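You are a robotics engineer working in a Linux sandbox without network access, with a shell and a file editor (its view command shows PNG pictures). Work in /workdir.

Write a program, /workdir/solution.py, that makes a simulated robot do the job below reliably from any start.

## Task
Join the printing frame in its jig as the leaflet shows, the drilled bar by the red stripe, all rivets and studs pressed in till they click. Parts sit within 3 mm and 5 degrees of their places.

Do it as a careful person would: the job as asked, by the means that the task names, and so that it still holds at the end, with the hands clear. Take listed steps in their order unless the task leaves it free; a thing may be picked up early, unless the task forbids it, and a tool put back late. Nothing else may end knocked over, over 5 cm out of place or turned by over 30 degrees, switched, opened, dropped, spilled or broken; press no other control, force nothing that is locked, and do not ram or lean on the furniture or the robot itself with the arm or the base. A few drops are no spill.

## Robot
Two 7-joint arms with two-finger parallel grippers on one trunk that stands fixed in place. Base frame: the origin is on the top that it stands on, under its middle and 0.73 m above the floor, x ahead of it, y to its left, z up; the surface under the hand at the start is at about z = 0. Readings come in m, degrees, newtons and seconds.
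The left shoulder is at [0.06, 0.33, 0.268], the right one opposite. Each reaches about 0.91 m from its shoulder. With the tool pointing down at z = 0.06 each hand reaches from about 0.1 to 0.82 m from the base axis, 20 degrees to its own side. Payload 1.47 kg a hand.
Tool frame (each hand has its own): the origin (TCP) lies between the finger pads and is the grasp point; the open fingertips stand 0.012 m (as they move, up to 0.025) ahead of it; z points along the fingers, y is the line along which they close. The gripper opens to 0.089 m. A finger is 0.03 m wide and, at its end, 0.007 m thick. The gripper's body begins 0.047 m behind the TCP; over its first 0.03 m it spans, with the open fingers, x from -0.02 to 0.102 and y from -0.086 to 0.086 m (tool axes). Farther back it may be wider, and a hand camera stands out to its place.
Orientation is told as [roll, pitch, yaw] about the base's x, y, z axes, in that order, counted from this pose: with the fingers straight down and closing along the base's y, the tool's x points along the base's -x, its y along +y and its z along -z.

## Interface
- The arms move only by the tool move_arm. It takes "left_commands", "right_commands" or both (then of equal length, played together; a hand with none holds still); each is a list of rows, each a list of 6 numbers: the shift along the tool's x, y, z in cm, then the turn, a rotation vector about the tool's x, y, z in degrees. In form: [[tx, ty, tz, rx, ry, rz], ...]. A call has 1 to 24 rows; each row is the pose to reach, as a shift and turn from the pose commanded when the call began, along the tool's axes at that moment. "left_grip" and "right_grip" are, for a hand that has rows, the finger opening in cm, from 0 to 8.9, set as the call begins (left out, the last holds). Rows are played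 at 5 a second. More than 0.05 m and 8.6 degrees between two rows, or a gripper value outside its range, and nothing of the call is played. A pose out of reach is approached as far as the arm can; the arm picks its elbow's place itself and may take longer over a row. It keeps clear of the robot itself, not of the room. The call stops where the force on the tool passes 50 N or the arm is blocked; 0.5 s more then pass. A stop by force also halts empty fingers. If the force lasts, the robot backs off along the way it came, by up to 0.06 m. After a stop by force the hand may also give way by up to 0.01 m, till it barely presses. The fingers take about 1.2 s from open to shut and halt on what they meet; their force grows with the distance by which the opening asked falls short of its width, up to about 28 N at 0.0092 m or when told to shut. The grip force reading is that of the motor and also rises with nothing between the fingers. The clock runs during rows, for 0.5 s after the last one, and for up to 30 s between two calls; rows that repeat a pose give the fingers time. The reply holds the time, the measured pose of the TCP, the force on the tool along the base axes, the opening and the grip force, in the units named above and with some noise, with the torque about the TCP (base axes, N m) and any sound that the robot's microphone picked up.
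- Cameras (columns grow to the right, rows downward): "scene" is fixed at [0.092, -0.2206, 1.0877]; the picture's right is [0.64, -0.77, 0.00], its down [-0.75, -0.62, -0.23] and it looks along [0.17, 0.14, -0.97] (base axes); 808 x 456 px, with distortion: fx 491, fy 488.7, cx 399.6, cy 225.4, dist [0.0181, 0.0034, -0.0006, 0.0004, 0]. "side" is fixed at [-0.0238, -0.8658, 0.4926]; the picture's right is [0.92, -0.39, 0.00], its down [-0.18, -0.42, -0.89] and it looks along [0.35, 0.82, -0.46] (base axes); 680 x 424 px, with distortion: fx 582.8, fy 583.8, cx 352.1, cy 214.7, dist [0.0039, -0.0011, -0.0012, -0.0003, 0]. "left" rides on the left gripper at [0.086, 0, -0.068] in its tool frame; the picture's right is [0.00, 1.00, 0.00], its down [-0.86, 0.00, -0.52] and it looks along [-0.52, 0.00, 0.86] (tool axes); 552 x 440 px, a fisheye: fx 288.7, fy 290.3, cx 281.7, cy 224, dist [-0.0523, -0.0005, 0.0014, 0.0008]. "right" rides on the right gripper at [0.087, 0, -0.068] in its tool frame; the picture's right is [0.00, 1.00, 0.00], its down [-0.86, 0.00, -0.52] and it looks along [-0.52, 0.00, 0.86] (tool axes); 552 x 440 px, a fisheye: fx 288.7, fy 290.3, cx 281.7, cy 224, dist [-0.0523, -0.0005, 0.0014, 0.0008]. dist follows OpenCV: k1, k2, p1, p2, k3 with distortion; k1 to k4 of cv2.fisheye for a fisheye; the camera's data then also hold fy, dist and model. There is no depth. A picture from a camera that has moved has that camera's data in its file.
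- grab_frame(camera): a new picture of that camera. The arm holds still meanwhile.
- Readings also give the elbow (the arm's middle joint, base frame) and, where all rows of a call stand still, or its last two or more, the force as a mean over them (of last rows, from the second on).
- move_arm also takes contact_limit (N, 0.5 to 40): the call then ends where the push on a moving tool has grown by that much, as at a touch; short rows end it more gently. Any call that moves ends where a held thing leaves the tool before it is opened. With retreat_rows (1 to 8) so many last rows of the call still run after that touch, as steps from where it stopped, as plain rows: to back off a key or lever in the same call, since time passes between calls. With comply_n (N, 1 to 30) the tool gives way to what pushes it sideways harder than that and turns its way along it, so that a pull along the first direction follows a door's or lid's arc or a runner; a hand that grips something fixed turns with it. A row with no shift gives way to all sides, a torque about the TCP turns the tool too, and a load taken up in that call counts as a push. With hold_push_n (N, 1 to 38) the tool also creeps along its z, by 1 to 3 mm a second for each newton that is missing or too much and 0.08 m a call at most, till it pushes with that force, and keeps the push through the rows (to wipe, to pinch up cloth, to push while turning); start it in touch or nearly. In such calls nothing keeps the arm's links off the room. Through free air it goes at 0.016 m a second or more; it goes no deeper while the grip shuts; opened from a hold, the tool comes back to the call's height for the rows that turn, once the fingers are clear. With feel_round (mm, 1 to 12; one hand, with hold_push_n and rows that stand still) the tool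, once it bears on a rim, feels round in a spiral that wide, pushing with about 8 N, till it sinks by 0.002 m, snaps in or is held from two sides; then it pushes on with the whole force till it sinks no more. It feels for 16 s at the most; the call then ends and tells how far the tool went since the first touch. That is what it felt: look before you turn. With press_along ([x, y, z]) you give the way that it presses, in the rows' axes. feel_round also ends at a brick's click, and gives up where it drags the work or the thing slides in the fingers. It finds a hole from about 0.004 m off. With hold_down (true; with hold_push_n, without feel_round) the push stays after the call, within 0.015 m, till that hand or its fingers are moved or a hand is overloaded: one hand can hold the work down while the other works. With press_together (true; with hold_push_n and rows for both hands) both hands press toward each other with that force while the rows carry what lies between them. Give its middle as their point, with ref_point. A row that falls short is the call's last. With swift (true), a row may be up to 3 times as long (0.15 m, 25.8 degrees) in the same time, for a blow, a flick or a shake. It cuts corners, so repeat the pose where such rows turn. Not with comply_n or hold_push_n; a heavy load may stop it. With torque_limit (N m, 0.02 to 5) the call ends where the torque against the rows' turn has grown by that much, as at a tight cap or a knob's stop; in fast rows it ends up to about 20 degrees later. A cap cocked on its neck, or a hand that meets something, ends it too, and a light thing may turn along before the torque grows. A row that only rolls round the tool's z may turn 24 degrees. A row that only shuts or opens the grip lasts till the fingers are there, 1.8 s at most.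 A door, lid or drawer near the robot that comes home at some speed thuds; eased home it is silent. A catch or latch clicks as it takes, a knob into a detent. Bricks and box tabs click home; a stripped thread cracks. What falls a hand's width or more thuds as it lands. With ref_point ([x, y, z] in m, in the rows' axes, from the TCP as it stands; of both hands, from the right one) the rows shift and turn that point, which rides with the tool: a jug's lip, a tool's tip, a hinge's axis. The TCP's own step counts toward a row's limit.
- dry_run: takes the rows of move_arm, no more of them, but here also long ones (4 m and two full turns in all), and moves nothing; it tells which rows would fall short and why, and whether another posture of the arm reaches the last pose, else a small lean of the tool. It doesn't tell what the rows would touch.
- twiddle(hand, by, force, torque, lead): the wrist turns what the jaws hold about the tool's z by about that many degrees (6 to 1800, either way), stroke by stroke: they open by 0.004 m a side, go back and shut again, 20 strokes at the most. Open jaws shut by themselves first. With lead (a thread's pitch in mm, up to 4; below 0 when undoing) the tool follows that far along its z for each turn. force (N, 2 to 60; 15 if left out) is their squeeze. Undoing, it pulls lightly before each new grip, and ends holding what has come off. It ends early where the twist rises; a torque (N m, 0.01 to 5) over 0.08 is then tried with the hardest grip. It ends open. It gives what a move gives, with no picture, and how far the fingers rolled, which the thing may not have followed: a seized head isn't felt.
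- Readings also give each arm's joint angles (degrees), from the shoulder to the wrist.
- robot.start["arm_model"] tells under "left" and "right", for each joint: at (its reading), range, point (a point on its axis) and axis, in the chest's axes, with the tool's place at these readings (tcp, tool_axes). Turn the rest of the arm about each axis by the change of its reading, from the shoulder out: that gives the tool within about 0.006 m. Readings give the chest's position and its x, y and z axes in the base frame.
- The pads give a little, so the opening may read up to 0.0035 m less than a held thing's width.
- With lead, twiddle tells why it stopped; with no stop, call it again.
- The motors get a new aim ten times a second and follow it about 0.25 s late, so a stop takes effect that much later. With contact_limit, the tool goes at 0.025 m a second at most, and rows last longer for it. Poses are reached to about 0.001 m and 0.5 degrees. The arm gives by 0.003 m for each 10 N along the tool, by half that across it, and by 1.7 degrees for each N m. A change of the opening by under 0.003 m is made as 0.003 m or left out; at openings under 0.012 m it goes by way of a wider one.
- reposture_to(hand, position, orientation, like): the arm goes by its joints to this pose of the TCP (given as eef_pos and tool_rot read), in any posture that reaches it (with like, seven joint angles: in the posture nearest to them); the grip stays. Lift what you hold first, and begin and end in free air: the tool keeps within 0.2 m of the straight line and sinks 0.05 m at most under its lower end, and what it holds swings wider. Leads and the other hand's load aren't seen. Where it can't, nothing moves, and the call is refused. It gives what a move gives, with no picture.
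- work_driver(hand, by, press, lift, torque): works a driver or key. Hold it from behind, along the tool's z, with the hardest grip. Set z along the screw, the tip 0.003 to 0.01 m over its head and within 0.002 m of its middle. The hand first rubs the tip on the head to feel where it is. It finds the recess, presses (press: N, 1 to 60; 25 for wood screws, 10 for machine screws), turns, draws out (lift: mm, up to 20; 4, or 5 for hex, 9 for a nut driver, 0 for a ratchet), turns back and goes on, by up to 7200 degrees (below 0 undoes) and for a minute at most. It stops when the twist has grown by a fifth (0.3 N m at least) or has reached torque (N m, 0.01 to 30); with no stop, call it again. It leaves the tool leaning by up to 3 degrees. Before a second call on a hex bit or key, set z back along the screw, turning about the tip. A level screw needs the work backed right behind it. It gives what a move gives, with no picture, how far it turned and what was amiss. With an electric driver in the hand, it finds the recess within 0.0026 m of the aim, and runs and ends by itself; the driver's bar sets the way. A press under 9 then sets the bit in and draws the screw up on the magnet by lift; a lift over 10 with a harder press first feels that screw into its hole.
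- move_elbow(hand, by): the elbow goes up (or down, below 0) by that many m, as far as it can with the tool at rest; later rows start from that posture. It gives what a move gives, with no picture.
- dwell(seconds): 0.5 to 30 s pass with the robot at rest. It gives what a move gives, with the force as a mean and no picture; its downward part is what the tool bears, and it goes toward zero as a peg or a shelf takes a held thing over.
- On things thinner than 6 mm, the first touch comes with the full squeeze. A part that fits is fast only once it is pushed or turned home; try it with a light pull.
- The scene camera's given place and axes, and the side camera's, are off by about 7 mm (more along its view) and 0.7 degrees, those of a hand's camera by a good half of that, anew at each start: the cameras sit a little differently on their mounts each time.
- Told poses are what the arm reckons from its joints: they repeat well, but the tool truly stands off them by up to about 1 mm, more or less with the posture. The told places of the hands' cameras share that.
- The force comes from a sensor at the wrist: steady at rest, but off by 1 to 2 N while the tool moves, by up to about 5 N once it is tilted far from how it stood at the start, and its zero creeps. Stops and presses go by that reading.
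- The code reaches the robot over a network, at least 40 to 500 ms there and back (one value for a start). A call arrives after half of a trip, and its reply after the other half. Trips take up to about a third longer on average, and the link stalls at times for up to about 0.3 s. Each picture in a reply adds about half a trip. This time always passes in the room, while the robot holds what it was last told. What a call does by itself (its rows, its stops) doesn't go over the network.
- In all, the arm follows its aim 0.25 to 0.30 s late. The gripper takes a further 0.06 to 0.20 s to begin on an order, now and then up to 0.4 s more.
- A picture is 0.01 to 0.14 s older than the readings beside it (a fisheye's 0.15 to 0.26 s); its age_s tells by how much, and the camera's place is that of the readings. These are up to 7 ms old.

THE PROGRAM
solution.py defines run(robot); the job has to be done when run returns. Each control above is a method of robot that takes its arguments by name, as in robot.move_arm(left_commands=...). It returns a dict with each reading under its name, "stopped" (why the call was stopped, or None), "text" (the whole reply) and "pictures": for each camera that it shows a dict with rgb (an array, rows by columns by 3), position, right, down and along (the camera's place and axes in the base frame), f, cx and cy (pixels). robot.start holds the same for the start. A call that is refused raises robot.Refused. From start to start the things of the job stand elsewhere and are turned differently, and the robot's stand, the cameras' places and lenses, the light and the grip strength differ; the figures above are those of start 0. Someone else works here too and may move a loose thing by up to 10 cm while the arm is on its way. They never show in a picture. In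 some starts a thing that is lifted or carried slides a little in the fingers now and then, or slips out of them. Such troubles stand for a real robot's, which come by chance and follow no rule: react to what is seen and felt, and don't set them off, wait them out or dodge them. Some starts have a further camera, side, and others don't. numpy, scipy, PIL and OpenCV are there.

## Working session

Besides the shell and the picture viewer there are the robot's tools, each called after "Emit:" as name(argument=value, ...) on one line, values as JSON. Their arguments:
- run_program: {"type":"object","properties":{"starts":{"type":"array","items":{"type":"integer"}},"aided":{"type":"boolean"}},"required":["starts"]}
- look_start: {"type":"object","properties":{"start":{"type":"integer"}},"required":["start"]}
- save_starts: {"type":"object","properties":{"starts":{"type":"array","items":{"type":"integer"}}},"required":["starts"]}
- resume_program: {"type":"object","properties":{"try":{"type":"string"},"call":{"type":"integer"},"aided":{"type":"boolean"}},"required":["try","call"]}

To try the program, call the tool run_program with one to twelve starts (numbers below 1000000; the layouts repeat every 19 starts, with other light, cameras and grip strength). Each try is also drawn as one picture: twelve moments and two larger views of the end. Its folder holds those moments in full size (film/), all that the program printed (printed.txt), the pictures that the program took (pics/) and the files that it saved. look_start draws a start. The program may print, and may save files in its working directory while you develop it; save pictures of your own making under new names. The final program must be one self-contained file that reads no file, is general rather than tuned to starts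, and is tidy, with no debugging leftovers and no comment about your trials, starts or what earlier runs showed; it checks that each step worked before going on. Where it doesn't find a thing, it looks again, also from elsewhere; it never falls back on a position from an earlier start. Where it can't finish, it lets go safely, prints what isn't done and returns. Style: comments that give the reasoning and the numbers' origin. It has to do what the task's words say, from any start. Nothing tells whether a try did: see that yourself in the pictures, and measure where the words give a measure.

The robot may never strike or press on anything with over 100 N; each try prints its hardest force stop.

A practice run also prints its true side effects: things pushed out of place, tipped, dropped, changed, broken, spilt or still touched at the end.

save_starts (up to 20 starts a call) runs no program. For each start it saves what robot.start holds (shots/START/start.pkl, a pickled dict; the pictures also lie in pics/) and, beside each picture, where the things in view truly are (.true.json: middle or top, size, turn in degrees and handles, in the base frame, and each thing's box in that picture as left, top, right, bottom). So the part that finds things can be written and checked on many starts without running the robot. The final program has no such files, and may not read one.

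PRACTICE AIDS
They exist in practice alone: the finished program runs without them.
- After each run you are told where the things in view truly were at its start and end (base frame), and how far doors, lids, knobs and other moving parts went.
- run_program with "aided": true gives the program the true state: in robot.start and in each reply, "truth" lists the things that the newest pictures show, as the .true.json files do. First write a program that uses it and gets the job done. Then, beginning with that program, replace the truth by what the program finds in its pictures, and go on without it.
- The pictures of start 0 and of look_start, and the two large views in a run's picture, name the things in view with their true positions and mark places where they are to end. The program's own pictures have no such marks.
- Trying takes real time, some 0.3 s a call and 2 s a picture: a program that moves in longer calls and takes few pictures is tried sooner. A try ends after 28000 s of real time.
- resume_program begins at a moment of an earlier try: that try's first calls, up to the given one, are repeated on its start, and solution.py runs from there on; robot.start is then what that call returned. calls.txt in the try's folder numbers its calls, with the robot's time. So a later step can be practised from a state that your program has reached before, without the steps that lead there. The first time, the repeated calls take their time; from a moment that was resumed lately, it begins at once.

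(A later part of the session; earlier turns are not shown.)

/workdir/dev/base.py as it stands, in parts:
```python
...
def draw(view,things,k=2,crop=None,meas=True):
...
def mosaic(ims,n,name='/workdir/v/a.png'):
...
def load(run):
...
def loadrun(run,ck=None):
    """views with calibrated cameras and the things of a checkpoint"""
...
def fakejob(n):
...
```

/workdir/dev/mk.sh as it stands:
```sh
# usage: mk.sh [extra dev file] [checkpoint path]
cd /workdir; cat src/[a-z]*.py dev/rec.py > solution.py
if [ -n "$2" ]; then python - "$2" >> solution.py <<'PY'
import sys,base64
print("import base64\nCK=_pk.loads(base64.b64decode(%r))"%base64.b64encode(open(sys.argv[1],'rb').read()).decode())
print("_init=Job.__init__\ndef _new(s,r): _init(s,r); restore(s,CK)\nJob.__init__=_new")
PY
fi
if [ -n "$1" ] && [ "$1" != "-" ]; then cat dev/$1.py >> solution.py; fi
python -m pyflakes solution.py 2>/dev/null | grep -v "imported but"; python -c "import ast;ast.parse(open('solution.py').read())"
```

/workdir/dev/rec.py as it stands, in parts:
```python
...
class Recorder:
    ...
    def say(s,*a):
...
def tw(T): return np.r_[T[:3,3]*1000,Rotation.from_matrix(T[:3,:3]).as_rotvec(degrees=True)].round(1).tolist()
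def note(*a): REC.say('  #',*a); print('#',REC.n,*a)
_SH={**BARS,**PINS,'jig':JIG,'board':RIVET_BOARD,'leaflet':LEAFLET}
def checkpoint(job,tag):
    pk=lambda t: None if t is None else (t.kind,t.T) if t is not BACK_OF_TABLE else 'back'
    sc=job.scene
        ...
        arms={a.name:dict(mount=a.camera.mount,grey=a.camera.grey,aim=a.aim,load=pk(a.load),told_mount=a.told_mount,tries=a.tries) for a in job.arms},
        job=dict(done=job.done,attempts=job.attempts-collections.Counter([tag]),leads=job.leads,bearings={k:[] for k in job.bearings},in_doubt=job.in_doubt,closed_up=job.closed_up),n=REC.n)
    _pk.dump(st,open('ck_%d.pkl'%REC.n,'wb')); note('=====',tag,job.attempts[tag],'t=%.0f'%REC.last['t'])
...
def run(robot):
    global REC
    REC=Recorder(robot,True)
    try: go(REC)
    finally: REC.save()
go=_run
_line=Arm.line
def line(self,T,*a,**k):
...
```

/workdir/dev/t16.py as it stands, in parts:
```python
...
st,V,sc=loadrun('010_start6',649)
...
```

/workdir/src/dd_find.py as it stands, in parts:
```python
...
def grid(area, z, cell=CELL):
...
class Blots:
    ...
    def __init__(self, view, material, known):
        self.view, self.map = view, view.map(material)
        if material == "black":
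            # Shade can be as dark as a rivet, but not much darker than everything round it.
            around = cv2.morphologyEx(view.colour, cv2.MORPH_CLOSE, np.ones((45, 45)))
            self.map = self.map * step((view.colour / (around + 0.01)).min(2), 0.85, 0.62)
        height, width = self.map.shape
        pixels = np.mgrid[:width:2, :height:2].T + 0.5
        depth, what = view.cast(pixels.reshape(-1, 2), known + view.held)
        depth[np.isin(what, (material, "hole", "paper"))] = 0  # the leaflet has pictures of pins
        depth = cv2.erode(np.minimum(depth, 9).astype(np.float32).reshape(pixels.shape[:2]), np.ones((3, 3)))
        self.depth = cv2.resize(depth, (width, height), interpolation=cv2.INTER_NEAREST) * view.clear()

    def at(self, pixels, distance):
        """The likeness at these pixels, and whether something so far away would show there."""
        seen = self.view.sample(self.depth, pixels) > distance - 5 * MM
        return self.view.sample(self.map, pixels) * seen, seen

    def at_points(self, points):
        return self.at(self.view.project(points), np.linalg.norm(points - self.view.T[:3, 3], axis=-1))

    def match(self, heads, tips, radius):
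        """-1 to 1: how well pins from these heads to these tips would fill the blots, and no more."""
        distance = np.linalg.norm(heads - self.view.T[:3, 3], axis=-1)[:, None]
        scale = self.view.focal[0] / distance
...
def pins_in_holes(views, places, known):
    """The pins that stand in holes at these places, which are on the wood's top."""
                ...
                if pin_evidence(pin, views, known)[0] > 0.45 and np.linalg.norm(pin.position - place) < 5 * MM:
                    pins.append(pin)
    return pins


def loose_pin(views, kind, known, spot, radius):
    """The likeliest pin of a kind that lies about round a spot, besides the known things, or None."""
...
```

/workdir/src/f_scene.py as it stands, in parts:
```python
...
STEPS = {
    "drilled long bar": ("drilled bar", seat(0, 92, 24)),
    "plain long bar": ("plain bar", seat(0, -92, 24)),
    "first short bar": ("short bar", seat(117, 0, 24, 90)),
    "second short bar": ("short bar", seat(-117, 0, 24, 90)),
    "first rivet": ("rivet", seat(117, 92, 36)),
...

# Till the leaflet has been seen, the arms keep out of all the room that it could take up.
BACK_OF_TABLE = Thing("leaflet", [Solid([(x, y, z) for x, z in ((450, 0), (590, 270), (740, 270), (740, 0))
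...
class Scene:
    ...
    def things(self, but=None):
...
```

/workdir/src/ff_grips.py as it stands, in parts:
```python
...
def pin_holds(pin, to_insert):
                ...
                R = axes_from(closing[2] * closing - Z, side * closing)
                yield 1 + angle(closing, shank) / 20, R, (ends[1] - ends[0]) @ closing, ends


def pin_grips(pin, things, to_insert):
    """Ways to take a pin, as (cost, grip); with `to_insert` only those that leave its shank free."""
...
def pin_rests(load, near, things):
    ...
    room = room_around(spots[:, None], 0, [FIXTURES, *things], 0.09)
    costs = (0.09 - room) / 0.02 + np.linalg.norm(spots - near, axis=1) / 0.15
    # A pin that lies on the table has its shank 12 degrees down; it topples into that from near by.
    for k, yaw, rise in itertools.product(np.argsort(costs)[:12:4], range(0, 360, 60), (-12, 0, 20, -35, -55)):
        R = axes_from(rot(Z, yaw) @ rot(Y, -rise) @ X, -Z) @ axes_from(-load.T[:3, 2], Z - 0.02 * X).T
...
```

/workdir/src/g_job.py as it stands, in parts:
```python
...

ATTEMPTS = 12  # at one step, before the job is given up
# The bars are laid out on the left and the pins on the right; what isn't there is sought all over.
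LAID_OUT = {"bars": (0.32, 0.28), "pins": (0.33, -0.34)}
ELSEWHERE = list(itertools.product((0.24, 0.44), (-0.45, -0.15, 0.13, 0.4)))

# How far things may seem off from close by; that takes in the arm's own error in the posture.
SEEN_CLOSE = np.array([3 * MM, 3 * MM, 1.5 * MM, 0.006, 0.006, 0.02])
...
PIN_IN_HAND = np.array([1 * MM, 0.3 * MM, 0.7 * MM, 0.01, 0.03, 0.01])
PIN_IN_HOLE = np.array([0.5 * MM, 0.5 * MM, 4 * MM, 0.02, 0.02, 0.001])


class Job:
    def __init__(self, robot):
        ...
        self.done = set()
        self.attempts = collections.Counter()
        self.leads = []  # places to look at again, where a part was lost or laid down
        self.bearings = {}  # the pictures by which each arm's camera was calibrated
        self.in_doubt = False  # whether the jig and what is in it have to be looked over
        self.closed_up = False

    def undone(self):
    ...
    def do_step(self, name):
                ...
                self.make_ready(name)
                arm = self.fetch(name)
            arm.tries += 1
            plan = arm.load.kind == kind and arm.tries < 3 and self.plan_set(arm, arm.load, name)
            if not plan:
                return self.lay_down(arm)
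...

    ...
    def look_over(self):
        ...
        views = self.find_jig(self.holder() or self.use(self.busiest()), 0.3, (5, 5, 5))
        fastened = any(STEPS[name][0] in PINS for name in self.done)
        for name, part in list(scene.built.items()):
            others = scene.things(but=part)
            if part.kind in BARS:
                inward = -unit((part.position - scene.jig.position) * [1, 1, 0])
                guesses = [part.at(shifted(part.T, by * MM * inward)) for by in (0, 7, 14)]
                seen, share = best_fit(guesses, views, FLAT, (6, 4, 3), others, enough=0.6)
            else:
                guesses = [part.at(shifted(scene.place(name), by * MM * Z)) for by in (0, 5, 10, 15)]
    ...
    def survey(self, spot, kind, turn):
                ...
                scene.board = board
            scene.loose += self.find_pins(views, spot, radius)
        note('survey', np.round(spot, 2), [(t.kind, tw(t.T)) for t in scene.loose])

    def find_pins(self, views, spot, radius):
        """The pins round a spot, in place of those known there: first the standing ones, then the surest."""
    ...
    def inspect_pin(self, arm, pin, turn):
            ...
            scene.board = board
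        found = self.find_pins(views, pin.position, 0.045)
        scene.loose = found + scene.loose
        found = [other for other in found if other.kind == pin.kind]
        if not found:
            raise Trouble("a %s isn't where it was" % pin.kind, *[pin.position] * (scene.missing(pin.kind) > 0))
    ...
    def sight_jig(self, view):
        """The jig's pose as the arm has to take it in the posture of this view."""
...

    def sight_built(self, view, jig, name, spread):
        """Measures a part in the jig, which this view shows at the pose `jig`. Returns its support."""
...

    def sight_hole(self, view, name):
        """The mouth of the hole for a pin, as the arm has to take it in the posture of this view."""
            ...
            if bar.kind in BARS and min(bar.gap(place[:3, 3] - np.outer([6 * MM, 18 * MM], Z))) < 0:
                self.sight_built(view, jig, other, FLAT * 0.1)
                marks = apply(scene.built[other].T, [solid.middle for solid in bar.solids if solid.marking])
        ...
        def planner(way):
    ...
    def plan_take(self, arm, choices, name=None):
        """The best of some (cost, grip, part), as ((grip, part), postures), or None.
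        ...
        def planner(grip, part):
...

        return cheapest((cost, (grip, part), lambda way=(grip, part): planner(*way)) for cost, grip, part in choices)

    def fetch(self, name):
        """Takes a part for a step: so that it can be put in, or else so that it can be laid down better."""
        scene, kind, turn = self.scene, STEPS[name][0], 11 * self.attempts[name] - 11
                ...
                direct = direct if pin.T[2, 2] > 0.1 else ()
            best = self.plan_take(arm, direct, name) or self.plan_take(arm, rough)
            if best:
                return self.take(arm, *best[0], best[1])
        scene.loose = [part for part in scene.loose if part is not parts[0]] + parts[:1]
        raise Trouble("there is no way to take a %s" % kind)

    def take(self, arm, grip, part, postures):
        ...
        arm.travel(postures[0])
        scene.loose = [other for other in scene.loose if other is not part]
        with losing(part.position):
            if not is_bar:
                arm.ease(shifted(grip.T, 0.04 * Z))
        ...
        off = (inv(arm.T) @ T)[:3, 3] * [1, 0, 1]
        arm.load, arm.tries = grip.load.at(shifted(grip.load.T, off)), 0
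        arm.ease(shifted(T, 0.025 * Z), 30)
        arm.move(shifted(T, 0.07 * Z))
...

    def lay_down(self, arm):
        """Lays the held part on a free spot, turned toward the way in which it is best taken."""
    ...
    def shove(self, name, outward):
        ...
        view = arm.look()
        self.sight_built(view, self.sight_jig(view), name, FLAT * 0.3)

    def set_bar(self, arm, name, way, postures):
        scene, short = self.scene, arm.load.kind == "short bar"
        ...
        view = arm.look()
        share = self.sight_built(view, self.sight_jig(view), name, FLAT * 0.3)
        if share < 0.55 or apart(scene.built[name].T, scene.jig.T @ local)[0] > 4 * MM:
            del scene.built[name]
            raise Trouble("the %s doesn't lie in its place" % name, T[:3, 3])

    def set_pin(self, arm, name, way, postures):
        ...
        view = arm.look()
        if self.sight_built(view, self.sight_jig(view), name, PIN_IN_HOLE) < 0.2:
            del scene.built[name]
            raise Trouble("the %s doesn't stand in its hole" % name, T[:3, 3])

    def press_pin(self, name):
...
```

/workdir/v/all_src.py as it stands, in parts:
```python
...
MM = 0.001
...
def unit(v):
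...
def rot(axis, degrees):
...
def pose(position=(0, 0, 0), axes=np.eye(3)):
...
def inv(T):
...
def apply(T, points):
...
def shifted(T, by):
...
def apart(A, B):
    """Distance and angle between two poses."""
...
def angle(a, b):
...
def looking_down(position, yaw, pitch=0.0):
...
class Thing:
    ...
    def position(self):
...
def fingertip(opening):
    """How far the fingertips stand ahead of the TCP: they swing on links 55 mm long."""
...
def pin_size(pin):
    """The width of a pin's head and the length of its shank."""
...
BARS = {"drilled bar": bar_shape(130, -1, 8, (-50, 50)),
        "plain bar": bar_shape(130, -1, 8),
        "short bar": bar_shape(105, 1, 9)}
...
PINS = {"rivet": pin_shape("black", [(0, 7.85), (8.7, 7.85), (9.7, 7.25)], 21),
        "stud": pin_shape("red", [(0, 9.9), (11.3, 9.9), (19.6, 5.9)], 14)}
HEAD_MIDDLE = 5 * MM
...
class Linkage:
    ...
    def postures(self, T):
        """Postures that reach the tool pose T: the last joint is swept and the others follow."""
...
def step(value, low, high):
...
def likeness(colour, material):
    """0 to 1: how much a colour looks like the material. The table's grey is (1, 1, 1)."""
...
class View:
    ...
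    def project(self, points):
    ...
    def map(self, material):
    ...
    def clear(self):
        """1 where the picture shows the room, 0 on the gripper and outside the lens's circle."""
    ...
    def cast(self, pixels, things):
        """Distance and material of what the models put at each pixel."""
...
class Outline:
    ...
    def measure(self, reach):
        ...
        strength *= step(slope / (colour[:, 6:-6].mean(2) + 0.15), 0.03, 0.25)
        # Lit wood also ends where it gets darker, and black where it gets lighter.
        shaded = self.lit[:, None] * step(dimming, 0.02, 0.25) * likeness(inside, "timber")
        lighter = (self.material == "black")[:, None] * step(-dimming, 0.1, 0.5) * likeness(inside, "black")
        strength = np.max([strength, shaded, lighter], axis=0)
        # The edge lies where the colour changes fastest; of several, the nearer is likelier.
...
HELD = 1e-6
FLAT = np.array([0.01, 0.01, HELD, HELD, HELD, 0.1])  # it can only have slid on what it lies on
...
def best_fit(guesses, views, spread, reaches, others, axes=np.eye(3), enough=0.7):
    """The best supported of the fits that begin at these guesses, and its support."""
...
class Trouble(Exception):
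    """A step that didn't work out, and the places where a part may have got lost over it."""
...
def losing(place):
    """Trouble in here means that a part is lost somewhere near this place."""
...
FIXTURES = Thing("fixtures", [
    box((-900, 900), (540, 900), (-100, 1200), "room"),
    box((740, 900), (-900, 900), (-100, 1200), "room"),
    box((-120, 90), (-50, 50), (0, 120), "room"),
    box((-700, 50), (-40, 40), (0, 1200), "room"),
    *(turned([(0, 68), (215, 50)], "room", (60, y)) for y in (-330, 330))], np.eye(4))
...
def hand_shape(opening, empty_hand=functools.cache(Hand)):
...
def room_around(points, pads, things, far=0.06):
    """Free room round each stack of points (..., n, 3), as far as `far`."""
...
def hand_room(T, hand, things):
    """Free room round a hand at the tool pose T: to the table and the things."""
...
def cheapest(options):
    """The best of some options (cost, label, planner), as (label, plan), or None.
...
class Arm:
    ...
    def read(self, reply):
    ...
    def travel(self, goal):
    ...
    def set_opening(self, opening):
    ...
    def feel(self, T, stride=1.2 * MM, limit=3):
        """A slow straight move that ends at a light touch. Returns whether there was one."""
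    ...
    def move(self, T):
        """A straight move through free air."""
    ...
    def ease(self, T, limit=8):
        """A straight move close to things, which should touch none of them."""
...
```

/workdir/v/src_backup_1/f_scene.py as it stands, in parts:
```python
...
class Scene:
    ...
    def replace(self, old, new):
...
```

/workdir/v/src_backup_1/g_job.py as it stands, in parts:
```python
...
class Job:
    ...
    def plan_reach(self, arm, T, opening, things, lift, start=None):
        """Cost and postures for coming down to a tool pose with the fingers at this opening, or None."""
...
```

```bash
cd /workdir && cp -r src v/src_backup_2 && python - <<'EOF'
import re
def sub(f,a,b,n=1):
    s=open(f).read(); assert s.count(a)>=1,(f,a); assert n!=1 or s.count(a)==1,(f,a,s.count(a)); open(f,'w').write(s.replace(a,b))
F='src/ff_grips.py'
sub(F,"yield 1 + angle(closing, shank) / 20, R, (ends[1] - ends[0]) @ closing, ends","yield 1 + angle(closing, shank) / 20, R, np.ptp(pin.corners() @ closing), ends")
sub(F,'''    costs = (0.09 - room) / 0.02 + np.linalg.norm(spots - near, axis=1) / 0.15
''','''    on_timber = np.linalg.norm(spots[:, :2] - LAID_OUT["bars"], axis=1) < 0.24
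    costs = (0.09 - room) / 0.02 + np.linalg.norm(spots - near, axis=1) / 0.15 + 5 * on_timber
''')
sub(F,"(-12, 0, 20, -35, -55)):","(-12, 0, 20, 35, -35, -55)):")
open(F,'a').write('''

def pin_drags(pin, things):
    """Ways to draw a pin clear with the shut fingertips on its top, as (cost, tool pose, shift)."""
    corners, axis = pin.corners(), apply(pin.T, np.outer([HEAD_MIDDLE, -pin_size(pin)[1]], Z))
    spots = grid([(at - 0.08, at + 0.08) for at in pin.position[:2]], corners[:, 2].min() + 4 * MM).reshape(-1, 3)
    walls = spots[room_around(spots[:, None], 0, [FIXTURES, *things]) < 0]

    def gain(way):
        passing = axis[:, None] + np.outer((0.2, 0.5, 1), way)
        room = np.linalg.norm((passing[:, :, None] - walls)[..., :2], axis=3).min(2, initial=0.04)
        return room.sum() - 0.1 * np.linalg.norm((pin.position + way)[:2] - LAID_OUT["pins"])

    way = max((0.03 * rot(Z, yaw) @ X for yaw in range(0, 360, 15)), key=gain)
    top = corners[corners[:, 2].argmax()] + fingertip(0) * Z
    # A pin that rolls falls behind, so as much of the fingertips as may be should trail it.
    for yaw, x, y in itertools.product(range(0, 360, 15), (-10, -5, 0, 5, 10), (-3.5, 0, 3.5)):
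        T = looking_down(top, yaw) @ pose((x * MM, y * MM, 0))
        if hand_room(shifted(T, way), hand_shape(0), things) > 1 * MM:
            yield (T[:3, 3] - top) @ unit(way) / (8 * MM) - abs(T[:3, 0] @ unit(way)) + 2, T, way
''')
G='src/g_job.py'
sub(G,'''# The bars are laid out on the left and the pins on the right; what isn't there is sought all over.
LAID_OUT = {"bars": (0.32, 0.28), "pins": (0.33, -0.34)}
ELSEWHERE = list(itertools.product((0.24, 0.44), (-0.45, -0.15, 0.13, 0.4)))
''','')
sub('src/f_scene.py','''# Till the leaflet has been seen''','''# The bars are laid out on the left and the pins on the right; what isn't there is sought all over.
LAID_OUT = {"bars": (0.32, 0.28), "pins": (0.33, -0.34)}
ELSEWHERE = list(itertools.product((0.24, 0.44), (-0.45, -0.15, 0.13, 0.4)))

# Till the leaflet has been seen''')
sub(G,"ATTEMPTS = 12","ATTEMPTS = 16")
sub(G,'''PIN_IN_HOLE = np.array([0.5 * MM, 0.5 * MM, 4 * MM, 0.02, 0.02, 0.001])
''','''BAR_IN_JIG = np.array([1 * MM, 3 * MM, HELD, HELD, HELD, 0.03])
PIN_IN_HOLE = np.array([0.5 * MM, 0.5 * MM, 4 * MM, 0.02, 0.02, 0.001])
''')
sub(G,'''        self.attempts = collections.Counter()
''','''        self.attempts = collections.Counter()
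        self.misses = 0  # grasps that have failed in a row
''')
s=open(G).read()
a=s.index("        fastened = any("); b=s.index("        self.in_doubt = False\n\n    def busiest")
s=s[:a]+'''        fastened = any(STEPS[name][0] in PINS for name in self.done)
        for name in list(scene.built):
            # What has clicked in doesn't come out again.
            if not self.sight_built(views, scene.jig.T, name) and not (fastened and name in self.done):
                self.leads.append(scene.built.pop(name).position)
                self.done.discard(name)
                self.closed_up = False
'''+s[b:]
a=s.index("    def sight_built("); b=s.index("    def sight_hole(")
s=s[:a]+'''    def sight_built(self, views, jig, name):
        """Whether views that show the jig at the pose `jig` show a part in its place; it is measured if so."""
        scene = self.scene
        part, place, change = scene.built[name], jig @ STEPS[name][1], jig @ inv(scene.jig.T)
        others = [thing.at(change @ thing.T) for thing in scene.things(but=part)]
        local = inv(place) @ change @ part.T
        if part.kind in BARS:
            # Only long bars can have slid inward; lengthwise the stops leave 1.3 mm of play.
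            local[0, 3], inward = 0, -np.sign(STEPS[name][1][1, 3]) * Y
            guesses = [part.at(place @ shifted(local, by * MM * inward)) for by in (0, 7, 14)]
            seen, share = best_fit(guesses, views, BAR_IN_JIG, (6, 4, 3), others, place[:3, :3], 0.6)
            local = inv(place) @ seen.T
            local[0, 3] = np.clip(local[0, 3], -1.3 * MM, 1.3 * MM)
        else:
            guesses = [part.at(shifted(place, by * MM * Z)) for by in (1, 7, 13)]
            seen, share = best_fit(guesses, views, PIN_IN_HOLE, (6, 4, 3), others, enough=0.5)
            local = inv(place) @ seen.T
        note('built', name, tw(inv(place) @ seen.T), 'support %.2f' % share)
        there = share > (0.5 if part.kind in BARS else 0.22)
        if there:
            scene.built[name] = part.at(scene.place(name) @ local)
        return there

'''+s[b:]
open(G,'w').write(s)
sub(G,"self.sight_built(view, jig, other, FLAT * 0.1)","self.sight_built([view], jig, other)")
sub(G,"self.sight_built(view, self.sight_jig(view), name, FLAT * 0.3)\n\n","self.sight_built([view], self.sight_jig(view), name)\n\n")
sub(G,'''        share = self.sight_built(view, self.sight_jig(view), name, FLAT * 0.3)
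        if share < 0.55 or apart(scene.built[name].T, scene.jig.T @ local)[0] > 4 * MM:
            del scene.built[name]
            raise Trouble("the %s doesn't lie in its place" % name, T[:3, 3])
''','''        there = self.sight_built([view], self.sight_jig(view), name)
        if not there or apart(scene.built[name].T, scene.jig.T @ local)[0] > 4 * MM:
            raise Trouble("the %s doesn't seem to lie in its place" % name)
''')
sub(G,'''        if self.sight_built(view, self.sight_jig(view), name, PIN_IN_HOLE) < 0.2:
            del scene.built[name]
            raise Trouble("the %s doesn't stand in its hole" % name, T[:3, 3])
''','''        if not self.sight_built([view], self.sight_jig(view), name):
            raise Trouble("the %s doesn't seem to stand in its hole" % name)
''')
sub(G,"            scene.loose += self.find_pins(views, spot, radius)\n","            self.find_pins(views, spot, radius)\n")
sub(G,'''                pins.append(pin)
        return pins
''','''                pins.append(pin)
        scene.loose = pins + scene.loose
        return pins
''')
sub(G,'''        found = self.find_pins(views, pin.position, 0.045)
        scene.loose = found + scene.loose
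        found = [other for other in found if other.kind == pin.kind]
''','''        found = [other for other in self.find_pins(views, pin.position, 0.045) if other.kind == pin.kind]
''')
sub(G,'''        return cheapest((cost, (grip, part), lambda way=(grip, part): planner(*way)) for cost, grip, part in choices)
''','''        # After grasps that failed, chance has a say, so that the same one isn't tried over and over.
        chance = np.random.default_rng(self.misses)
        return cheapest((cost + chance.uniform(0, 2 * max(self.misses - 1, 0)), (grip, part),
                         lambda way=(grip, part): planner(*way)) for cost, grip, part in choices)
''')
sub(G,'''            best = self.plan_take(arm, direct, name) or self.plan_take(arm, rough)
            if best:
                return self.take(arm, *best[0], best[1])
''','''            best = self.plan_take(arm, direct, name) or self.plan_take(arm, rough)
            if kind in PINS and (not best or self.misses > 2) and self.drag(arm, pin):
                return None
            if best:
                return self.take(arm, *best[0], best[1])
''')
sub(G,'''        """Takes a part for a step: so that it can be put in, or else so that it can be laid down better."""''',
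'''        """Takes a part for a step, to put it in or else to lay it down better. Returns the arm that has it."""''')
sub(G,'''                arm = self.fetch(name)
''','''                arm = self.fetch(name)
            if arm is None:
                return
''')
sub(G,'''        scene.loose = [other for other in scene.loose if other is not part]
        with losing''','''        scene.loose = [other for other in scene.loose if other is not part]
        self.misses += 1
        with losing''')
sub(G,'''        arm.load, arm.tries = grip.load.at(shifted(grip.load.T, off)), 0
''','''        arm.load, arm.tries, self.misses = grip.load.at(shifted(grip.load.T, off)), 0, 0
''')
sub(G,'''    def lay_down(self, arm):''','''    def drag(self, arm, pin):
        """Draws a pin out of a spot that is too tight for the fingers. Returns whether there was a way."""
        scene, others = self.scene, self.scene.things(but=pin)
        best = cheapest((cost, (T, way), lambda T=T: arm.plan_reach(T, 0, others, 0.06))
                        for cost, T, way in pin_drags(pin, others))
        if not best:
            return False
        (T, way), postures = best
        note('drag', tw(T)[:3], np.round(way / MM), np.round(T[:3, 0], 2))
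        arm.set_opening(0)
        arm.travel(postures[0])
        scene.loose, self.misses = [other for other in scene.loose if other is not pin], 0
        with losing(pin.position):
            arm.ease(shifted(T, 0.012 * Z))
            if not arm.feel(shifted(T, -3 * MM * Z), 0.6 * MM, 2):
                raise Trouble("the %s isn't where it was" % pin.kind)
        arm.line(shifted(arm.aim, -1.2 * MM * Z))  # 4 N, as the arm gives
        arm.feel(shifted(arm.aim, way), 1.5 * MM, 10)
        scene.loose.insert(0, pin.at(shifted(pin.T, way / 2)))
        arm.move(shifted(arm.aim, 0.06 * Z))
        return True

    def lay_down(self, arm):''')
D='src/dd_find.py'
sub(D,'''        if material == "black":
            # Shade can be as dark as a rivet, but not much darker than everything round it.
            around = cv2.morphologyEx(view.colour, cv2.MORPH_CLOSE, np.ones((45, 45)))
            self.map = self.map * step((view.colour / (around + 0.01)).min(2), 0.85, 0.62)
        height, width = self.map.shape
        pixels = np.mgrid[:width:2, :height:2].T + 0.5
        depth, what = view.cast(pixels.reshape(-1, 2), known + view.held)
        depth[np.isin(what, (material, "hole", "paper"))] = 0  # the leaflet has pictures of pins
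        depth = cv2.erode(np.minimum(depth, 9).astype(np.float32).reshape(pixels.shape[:2]), np.ones((3, 3)))
        self.depth = cv2.resize(depth, (width, height), interpolation=cv2.INTER_NEAREST) * view.clear()
''','''        height, width = self.map.shape
        pixels = np.mgrid[:width:2, :height:2].T + 0.5
        depth, what = view.cast(pixels.reshape(-1, 2), known + view.held)

        def full_size(values):
            small = cv2.erode(values.astype(np.float32).reshape(pixels.shape[:2]), np.ones((3, 3)))
            return cv2.resize(small, (width, height), interpolation=cv2.INTER_NEAREST)

        depth[np.isin(what, (material, "hole", "paper"))] = 0  # the leaflet has pictures of pins
        self.depth = full_size(np.minimum(depth, 9)) * view.clear()
        if material == "black":
            # Shade can be as dark as a rivet, but not much darker than everything round it. On the
            # jig's dark plate, only the plate counts for that.
            plate = full_size(what == "plate")[..., None]
            around = np.where(plate, *(cv2.morphologyEx(colour, cv2.MORPH_CLOSE, np.ones((45, 45)))
                                       for colour in (view.colour * plate, view.colour)))
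            self.map = self.map * step((view.colour / (around + 0.01)).min(2), 0.85, 0.62)
''')
sub('dev/rec.py',"closed_up=job.closed_up)","closed_up=job.closed_up,misses=job.misses)")
EOF
cat >> dev/t16.py <<'EOF'
sc.loose=[]
for vs in ([125,126,127],[121,122,123,124]):
    p=loose_pin([V[k] for k in vs],'rivet',sc.things(),P,0.045); print(p and tw(p.T))
job=fakejob(6); job.scene.__dict__.update(sc.__dict__); arm=job.right; oth=sc.things()
for ins in (True,False):
    G=[(c,g,p) for c,g in pin_grips(p,oth,ins)]; print(ins,len(G),bool(job.plan_take(arm,G)))
t0=time.time(); D=list(pin_drags(p,oth)); print(len(D),time.time()-t0)
best=cheapest((cost, (T, way), lambda T=T: arm.plan_reach(T, 0, oth, 0.06)) for cost, T, way in D); print(tw(best[0][0]),best[0][1],time.time()-t0)
EOF
python dev/t16.py
```

```text
[0.2193 0.2017 0.2029]
[0.6093 0.6728 0.7723]
[0.8277 0.6576 0.4399]
[0.6506 0.7195 0.8324]
  pin [ 416. -139.   16.] [ 0.73  0.68 -0.05] 0.61 [0.44 0.26] [ 421.1  -135.83   18.55] [ 0.67  0.75 -0.04]
  pin [ 412. -139.   18.] [ 0.52 -0.51 -0.68] 0.55 [0.14 0.19] [ 417.05 -141.21   14.94] [ 0.66 -0.51 -0.55]
  pin [ 414. -139.   16.] [0.91 0.09 0.41] 0.53 [0.19 0.06] [ 421.18 -138.91   18.46] [0.93 0.15 0.34]
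  pin [ 414. -135.   20.] [ 0.58 -0.81  0.13] 0.53 [0.09 0.14] [ 417.48 -139.36   20.76] [ 0.45 -0.89  0.08]
  pin [ 418. -139.   16.] [0.17 0.82 0.55] 0.52 [0.16 0.14] [ 419.65 -135.09   19.89] [0.15 0.79 0.59]
  pin [ 426. -135.   16.] [-0.93 -0.35  0.06] 0.52 [0.19 0.04] [ 420.63 -137.63   15.02] [-0.9  -0.42 -0.14]
None
  pin [ 432. -129.   18.] [-0.93 -0.35  0.06] 0.69 [0.31 0.61] [ 429.24 -130.95   19.12] [-0.91 -0.42 -0.05]
  pin [ 418. -137.   18.] [0.62 0.76 0.2 ] 0.67 [0.7  0.55] [ 421.27 -136.62   19.21] [0.68 0.73 0.03]
  pin [ 420. -135.   18.] [-0.09 -0.69 -0.72] 0.65 [0.54 0.01] [ 417.11 -142.39   15.53] [-0.32 -0.59 -0.74]
  pin [ 432. -129.   16.] [ 0.39  0.69 -0.61] 0.63 [0.25 0.  ] [ 435.32 -127.3    14.74] [ 0.53  0.53 -0.66]
  pin [ 414. -139.   20.] [ 0.46 -0.29 -0.84] 0.62 [0.55 0.  ] [ 420.14 -140.34   15.22] [ 0.45 -0.1  -0.89]
  pin [ 432. -129.   16.] [ 0.86 -0.48 -0.18] 0.61 [0.37 0.  ] [ 436.6  -132.     18.43] [ 0.71 -0.61 -0.34]
[ 421.27 -136.62   19.21   46.23  -80.55   26.42]
True 0 False
False 0 False
360 0.5671064853668213
[ 424.39 -141.59   51.41  127.28  127.28    0.  ] [-0.026  0.015  0.   ] 0.9388332366943359
```

View /workdir/v/a.png

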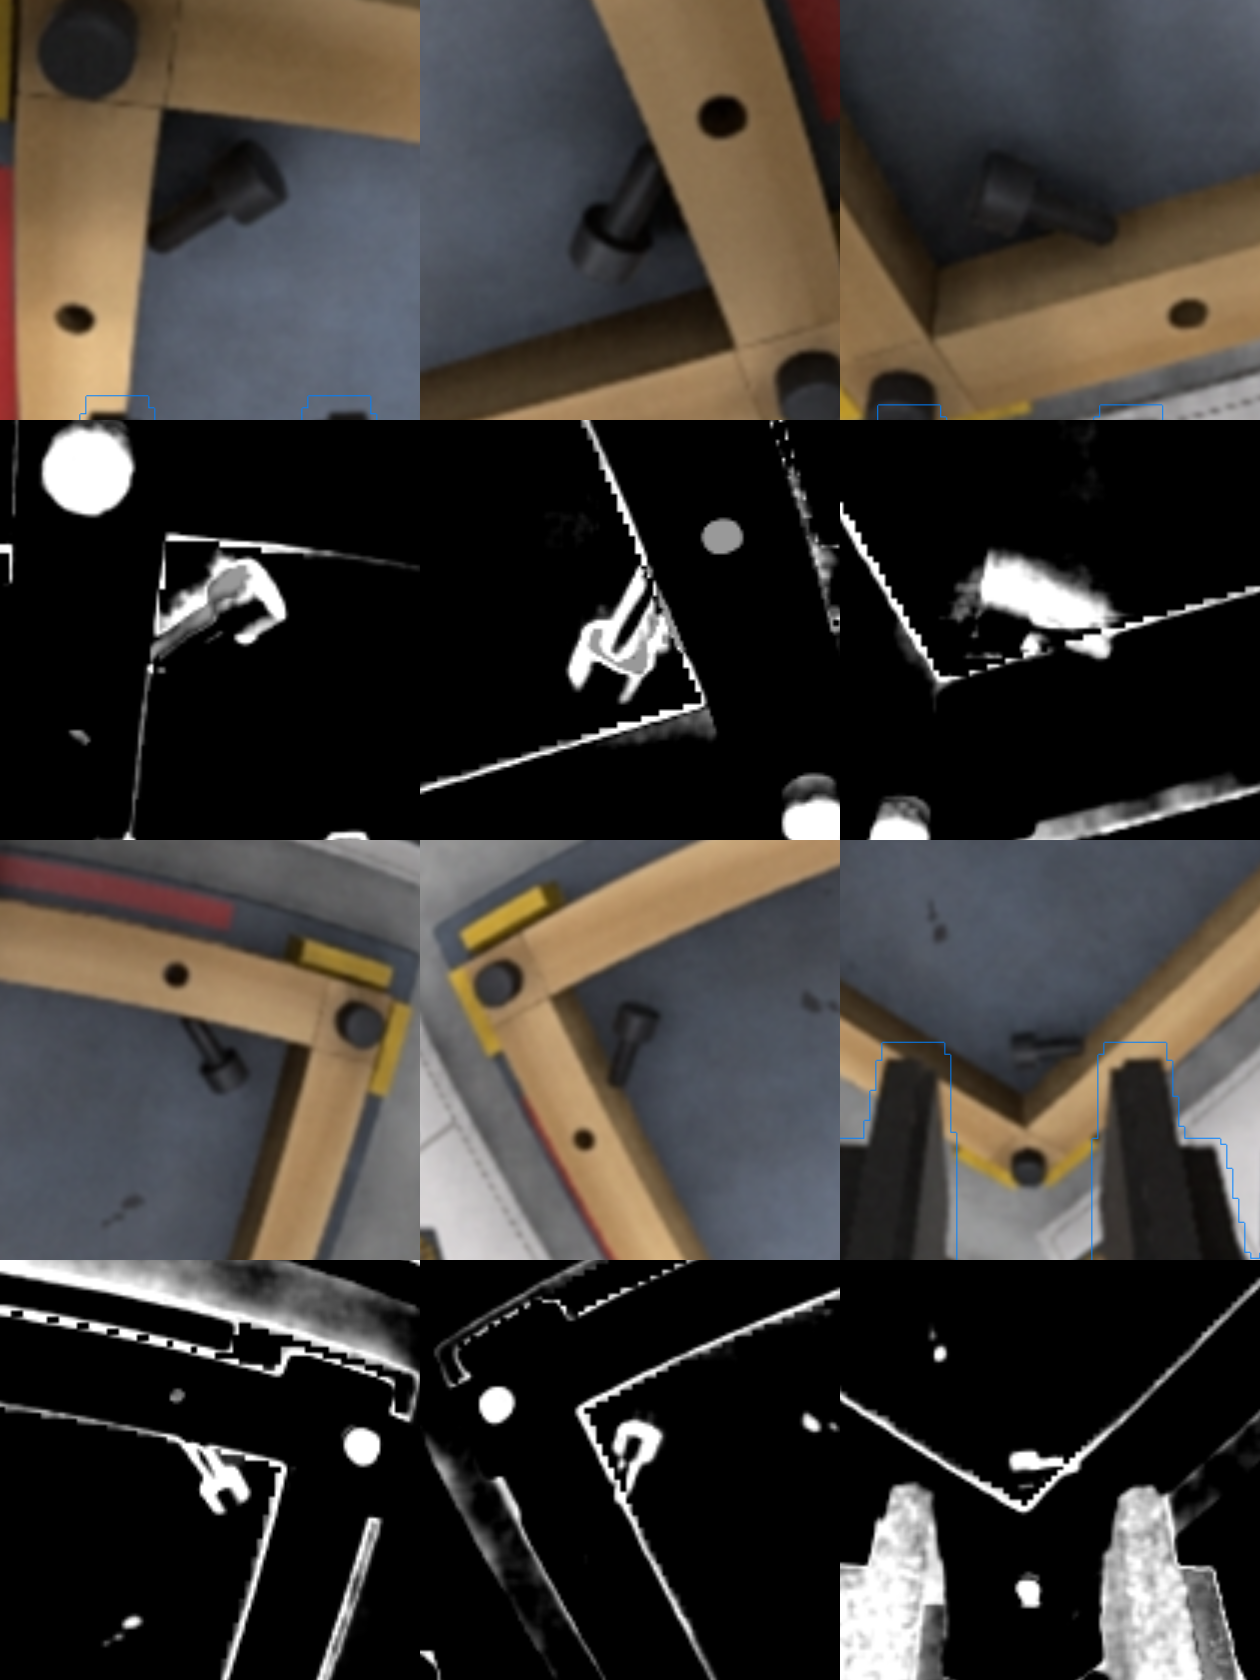

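```bash
cd /workdir && cat > dev/t17.py <<'EOF'
exec(open('/workdir/dev/base.py').read())
st,V,sc=loadrun('010_start6',649)
P=np.array([0.425,-0.132,0.02])
ims=[]
def ratio(v,P,s=420):
    c=v.colour; b=(c[...,2]+0.01)/(c[...,0]+0.01)
    m=cv2.applyColorMap(np.clip((b-0.8)/0.6*255,0,255).astype(np.uint8),cv2.COLORMAP_JET)
    m=cv2.resize(m,None,fx=3,fy=3); c=(v.project(P)+0.5)*3
    return cv2.getRectSubPix(m,(s,s),(float(c[0]),float(c[1])))
for k in (125,126,127,121): ims.append(ratio(V[k],P))
for run in ('010_start7','009_start0'):
    st,V,sc=loadrun(run); vs=V[-3:]+V[-6:-5] if run[2]=='0' else V[-4:]
    P=sc.place('first rivet')[:3,3]
    ims+=[ratio(v,P) for v in vs]
mosaic(ims,4)
EOF
python dev/t17.py
```

```text
(no output)
```

View /workdir/v/a.png

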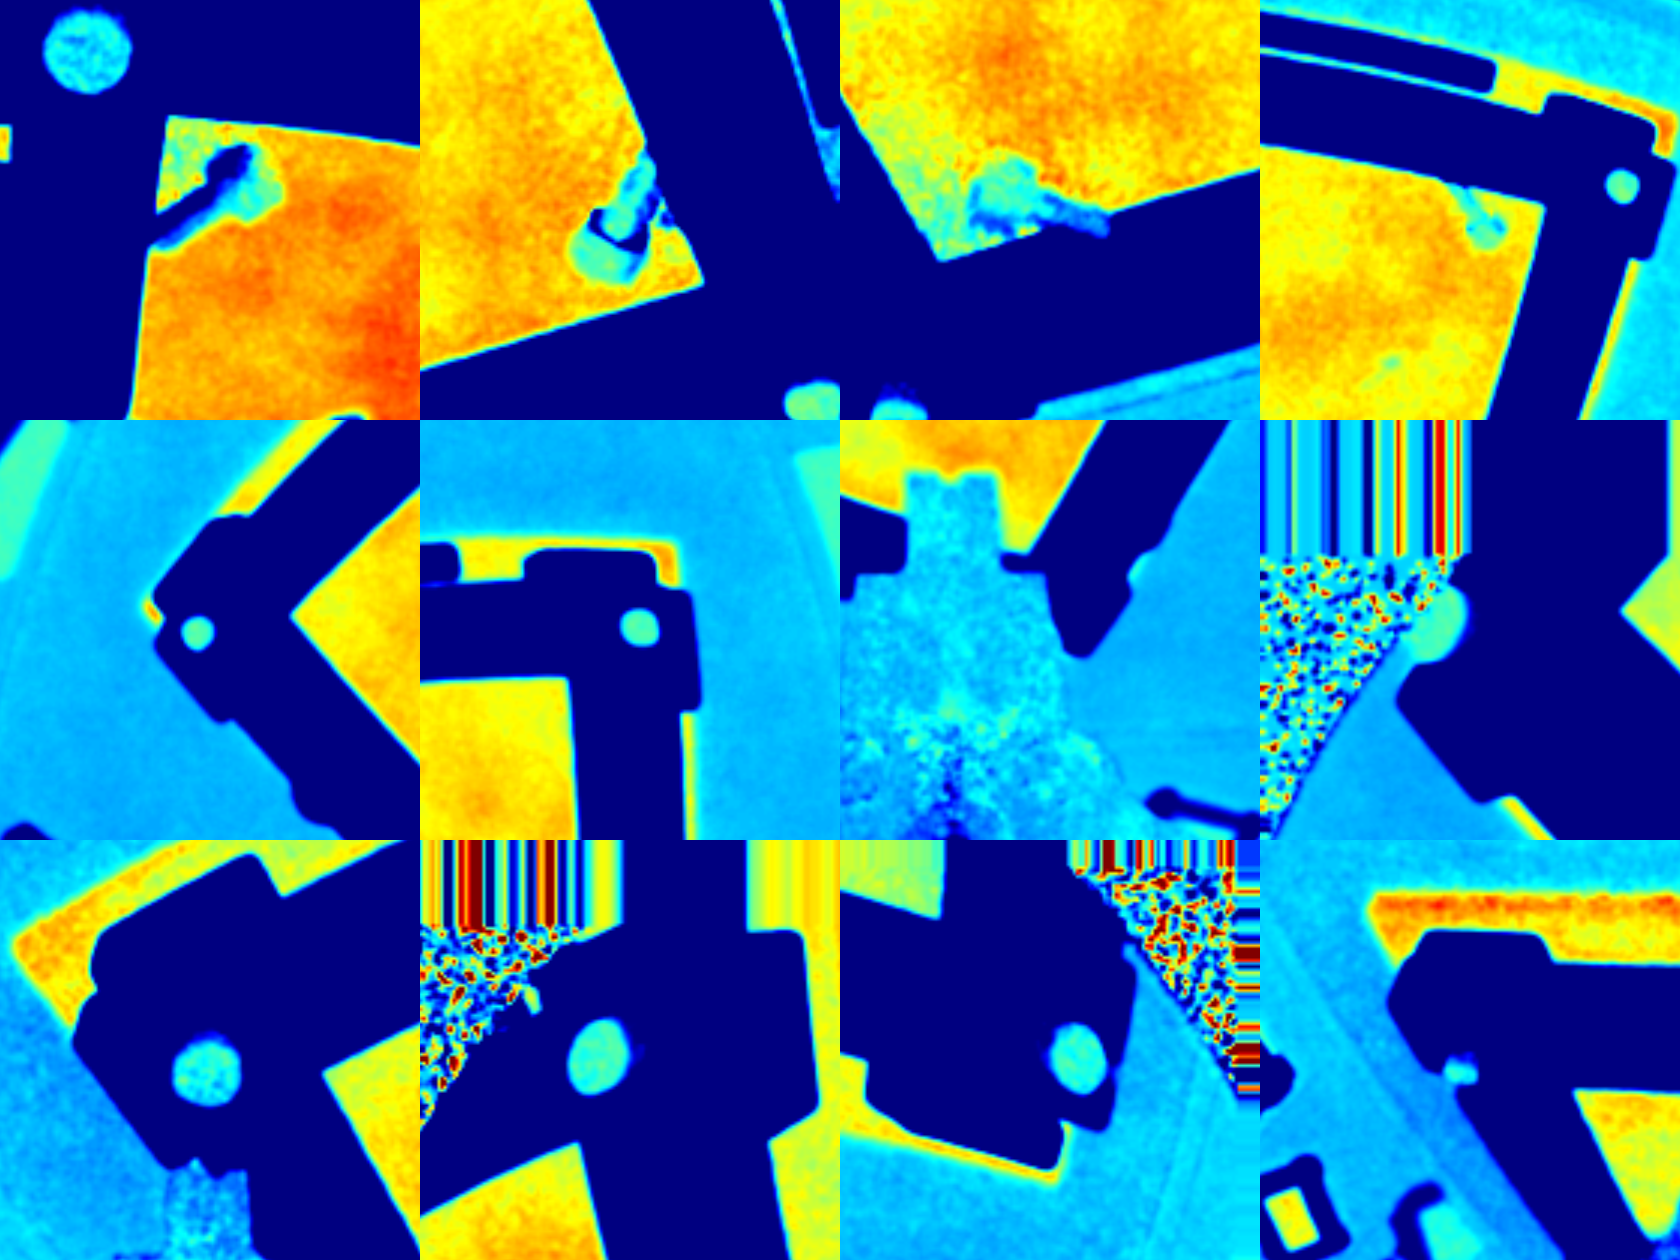

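```bash
cd /workdir && cat > dev/ed.py <<'EOF'
def sub(f,a,b):
    f=f if '/' in f else [g for g in __import__('glob').glob('/workdir/src/*.py') if g.split('/')[-1].startswith(f+'_')][0]
    s=open(f).read(); assert s.count(a)==1,(f,a,s.count(a)); open(f,'w').write(s.replace(a,b))
EOF
python - <<'EOF'
exec(open('dev/ed.py').read())
sub('dd','''            # Shade can be as dark as a rivet, but not much darker than everything round it. On the
            # jig's dark plate, only the plate counts for that.
            plate = full_size(what == "plate")[..., None]
            around = np.where(plate, *(cv2.morphologyEx(colour, cv2.MORPH_CLOSE, np.ones((45, 45)))
                                       for colour in (view.colour * plate, view.colour)))
            self.map = self.map * step((view.colour / (around + 0.01)).min(2), 0.85, 0.62)
''','''            # Shade can be as dark as a rivet, but not much darker than everything round it.
            # On the jig's dark plate, it is the hue that tells.
            around = cv2.morphologyEx(view.colour, cv2.MORPH_CLOSE, np.ones((45, 45)))
            darker = step((view.colour / (around + 0.01)).min(2), 0.85, 0.62)
            self.map = self.map * np.where(full_size(what == "plate"), 1 - view.map("plate"), darker)
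''')
sub('d','''        # Lit wood also ends where it gets darker, and black where it gets lighter.
        shaded = self.lit[:, None] * step(dimming, 0.02, 0.25) * likeness(inside, "timber")
        lighter = (self.material == "black")[:, None] * step(-dimming, 0.1, 0.5) * likeness(inside, "black")
''','''        # Lit wood also ends where it gets darker, and black where it gets lighter or bluer.
        shaded = self.lit[:, None] * step(dimming, 0.02, 0.25) * likeness(inside, "timber")
        bluer = 0.5 * (likeness(outside, "plate") - likeness(inside, "plate"))
        lighter = ((self.material == "black")[:, None] * likeness(inside, "black")
                   * np.maximum(step(-dimming, 0.1, 0.5), bluer))
''')
EOF
cat >> dev/t16.py <<'EOF'
mosaic([draw(V[k],[p]+oth,3,(P,420)) for k in (125,126,127)]+ims[6:9],3)
EOF
python dev/t16.py
```

```text
[0.2193 0.2017 0.2029]
[0.6093 0.6728 0.7723]
[0.8277 0.6576 0.4399]
[0.6506 0.7195 0.8324]
  pin [ 418. -141.   18.] [0.62 0.76 0.2 ] 0.83 [0.6  0.44] [ 421.17 -136.25   19.12] [0.7  0.71 0.04]
  pin [ 418. -137.   22.] [ 0.44  0.   -0.9 ] 0.75 [0.4 0. ] [ 419.53 -138.87   16.04] [ 0.3  -0.05 -0.95]
  pin [ 422. -137.   16.] [-0.16 -0.64  0.75] 0.72 [0.21 0.24] [ 422.32 -139.94   19.85] [-0.24 -0.64  0.73]
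  pin [ 422. -135.   16.] [-0.29 -0.95  0.09] 0.69 [0.17 0.16] [ 420.61 -139.95   17.03] [-0.31 -0.93  0.21]
  pin [ 418. -137.   26.] [ 0.78  0.55 -0.3 ] 0.69 [0.34 0.34] [ 421.88 -134.04   21.66] [ 0.73  0.66 -0.17]
  pin [ 418. -139.   18.] [0.04 0.6  0.8 ] 0.68 [0.3  0.15] [ 418.33 -136.69   22.  ] [-0.02  0.61  0.79]
[ 421.17 -136.25   19.12   50.42  -77.75   19.63]
  pin [ 420. -141.   16.] [0.47 0.76 0.45] 0.84 [0.73 0.41] [ 420.8  -137.18   19.84] [0.61 0.7  0.38]
  pin [ 418. -141.   20.] [ 0.78  0.55 -0.3 ] 0.8 [0.81 0.58] [ 421.31 -136.68   19.23] [0.69 0.72 0.02]
[ 421.31 -136.68   19.23   99.04    1.3   -67.68]
True 0 False
False 0 False
360 0.5912089347839355
[ 424.69 -141.81   51.44  127.28  127.28    0.  ] [-0.026  0.015  0.   ] 0.9535129070281982
```

View /workdir/v/a.png

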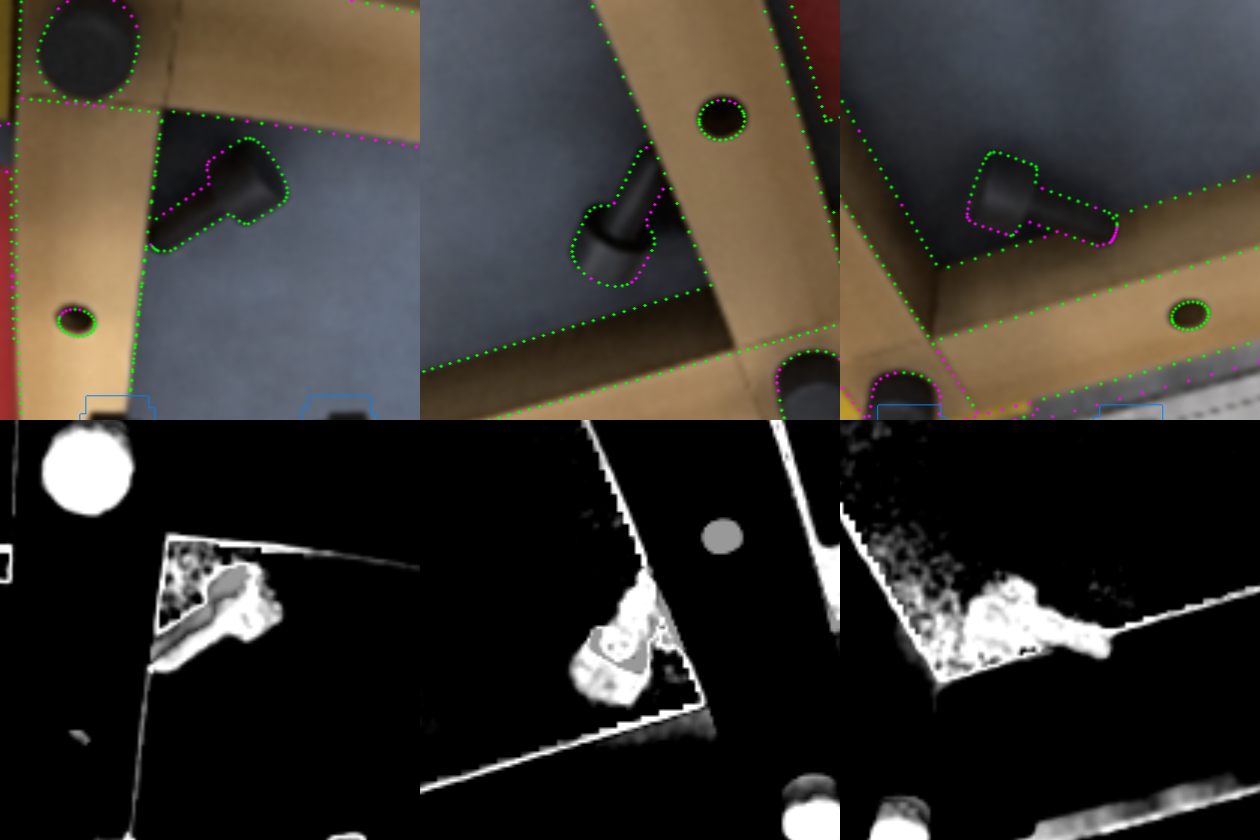

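```bash
cd /workdir && python - <<'EOF'
exec(open('dev/ed.py').read())
sub('dev/rec.py',"def note(*a): REC.say('  #',*a); print('#',REC.n,*a)","def note(*a): REC.say('  #',REC.n,*a)")
sub('dev/rec.py',"    try: go(REC)\n","    try: go(REC)\n    except Exception:\n        import traceback; REC.say(traceback.format_exc()); raise\n")
EOF
cat > dev/sum.sh <<'EOF'
# usage: sum.sh run-prefix
for d in /workdir/runs/$1*; do echo "== $d"; grep "TROUBLE\|Traceback\|Error\|lay down\| drag \|refused\|heard: thud" $d/trace.txt | sed 's/.*heard: thud.*/  THUD/' | cut -c1-150; tail -1 $d/printed.txt; done
EOF
sh dev/mk.sh
```

```text
(no output)
```

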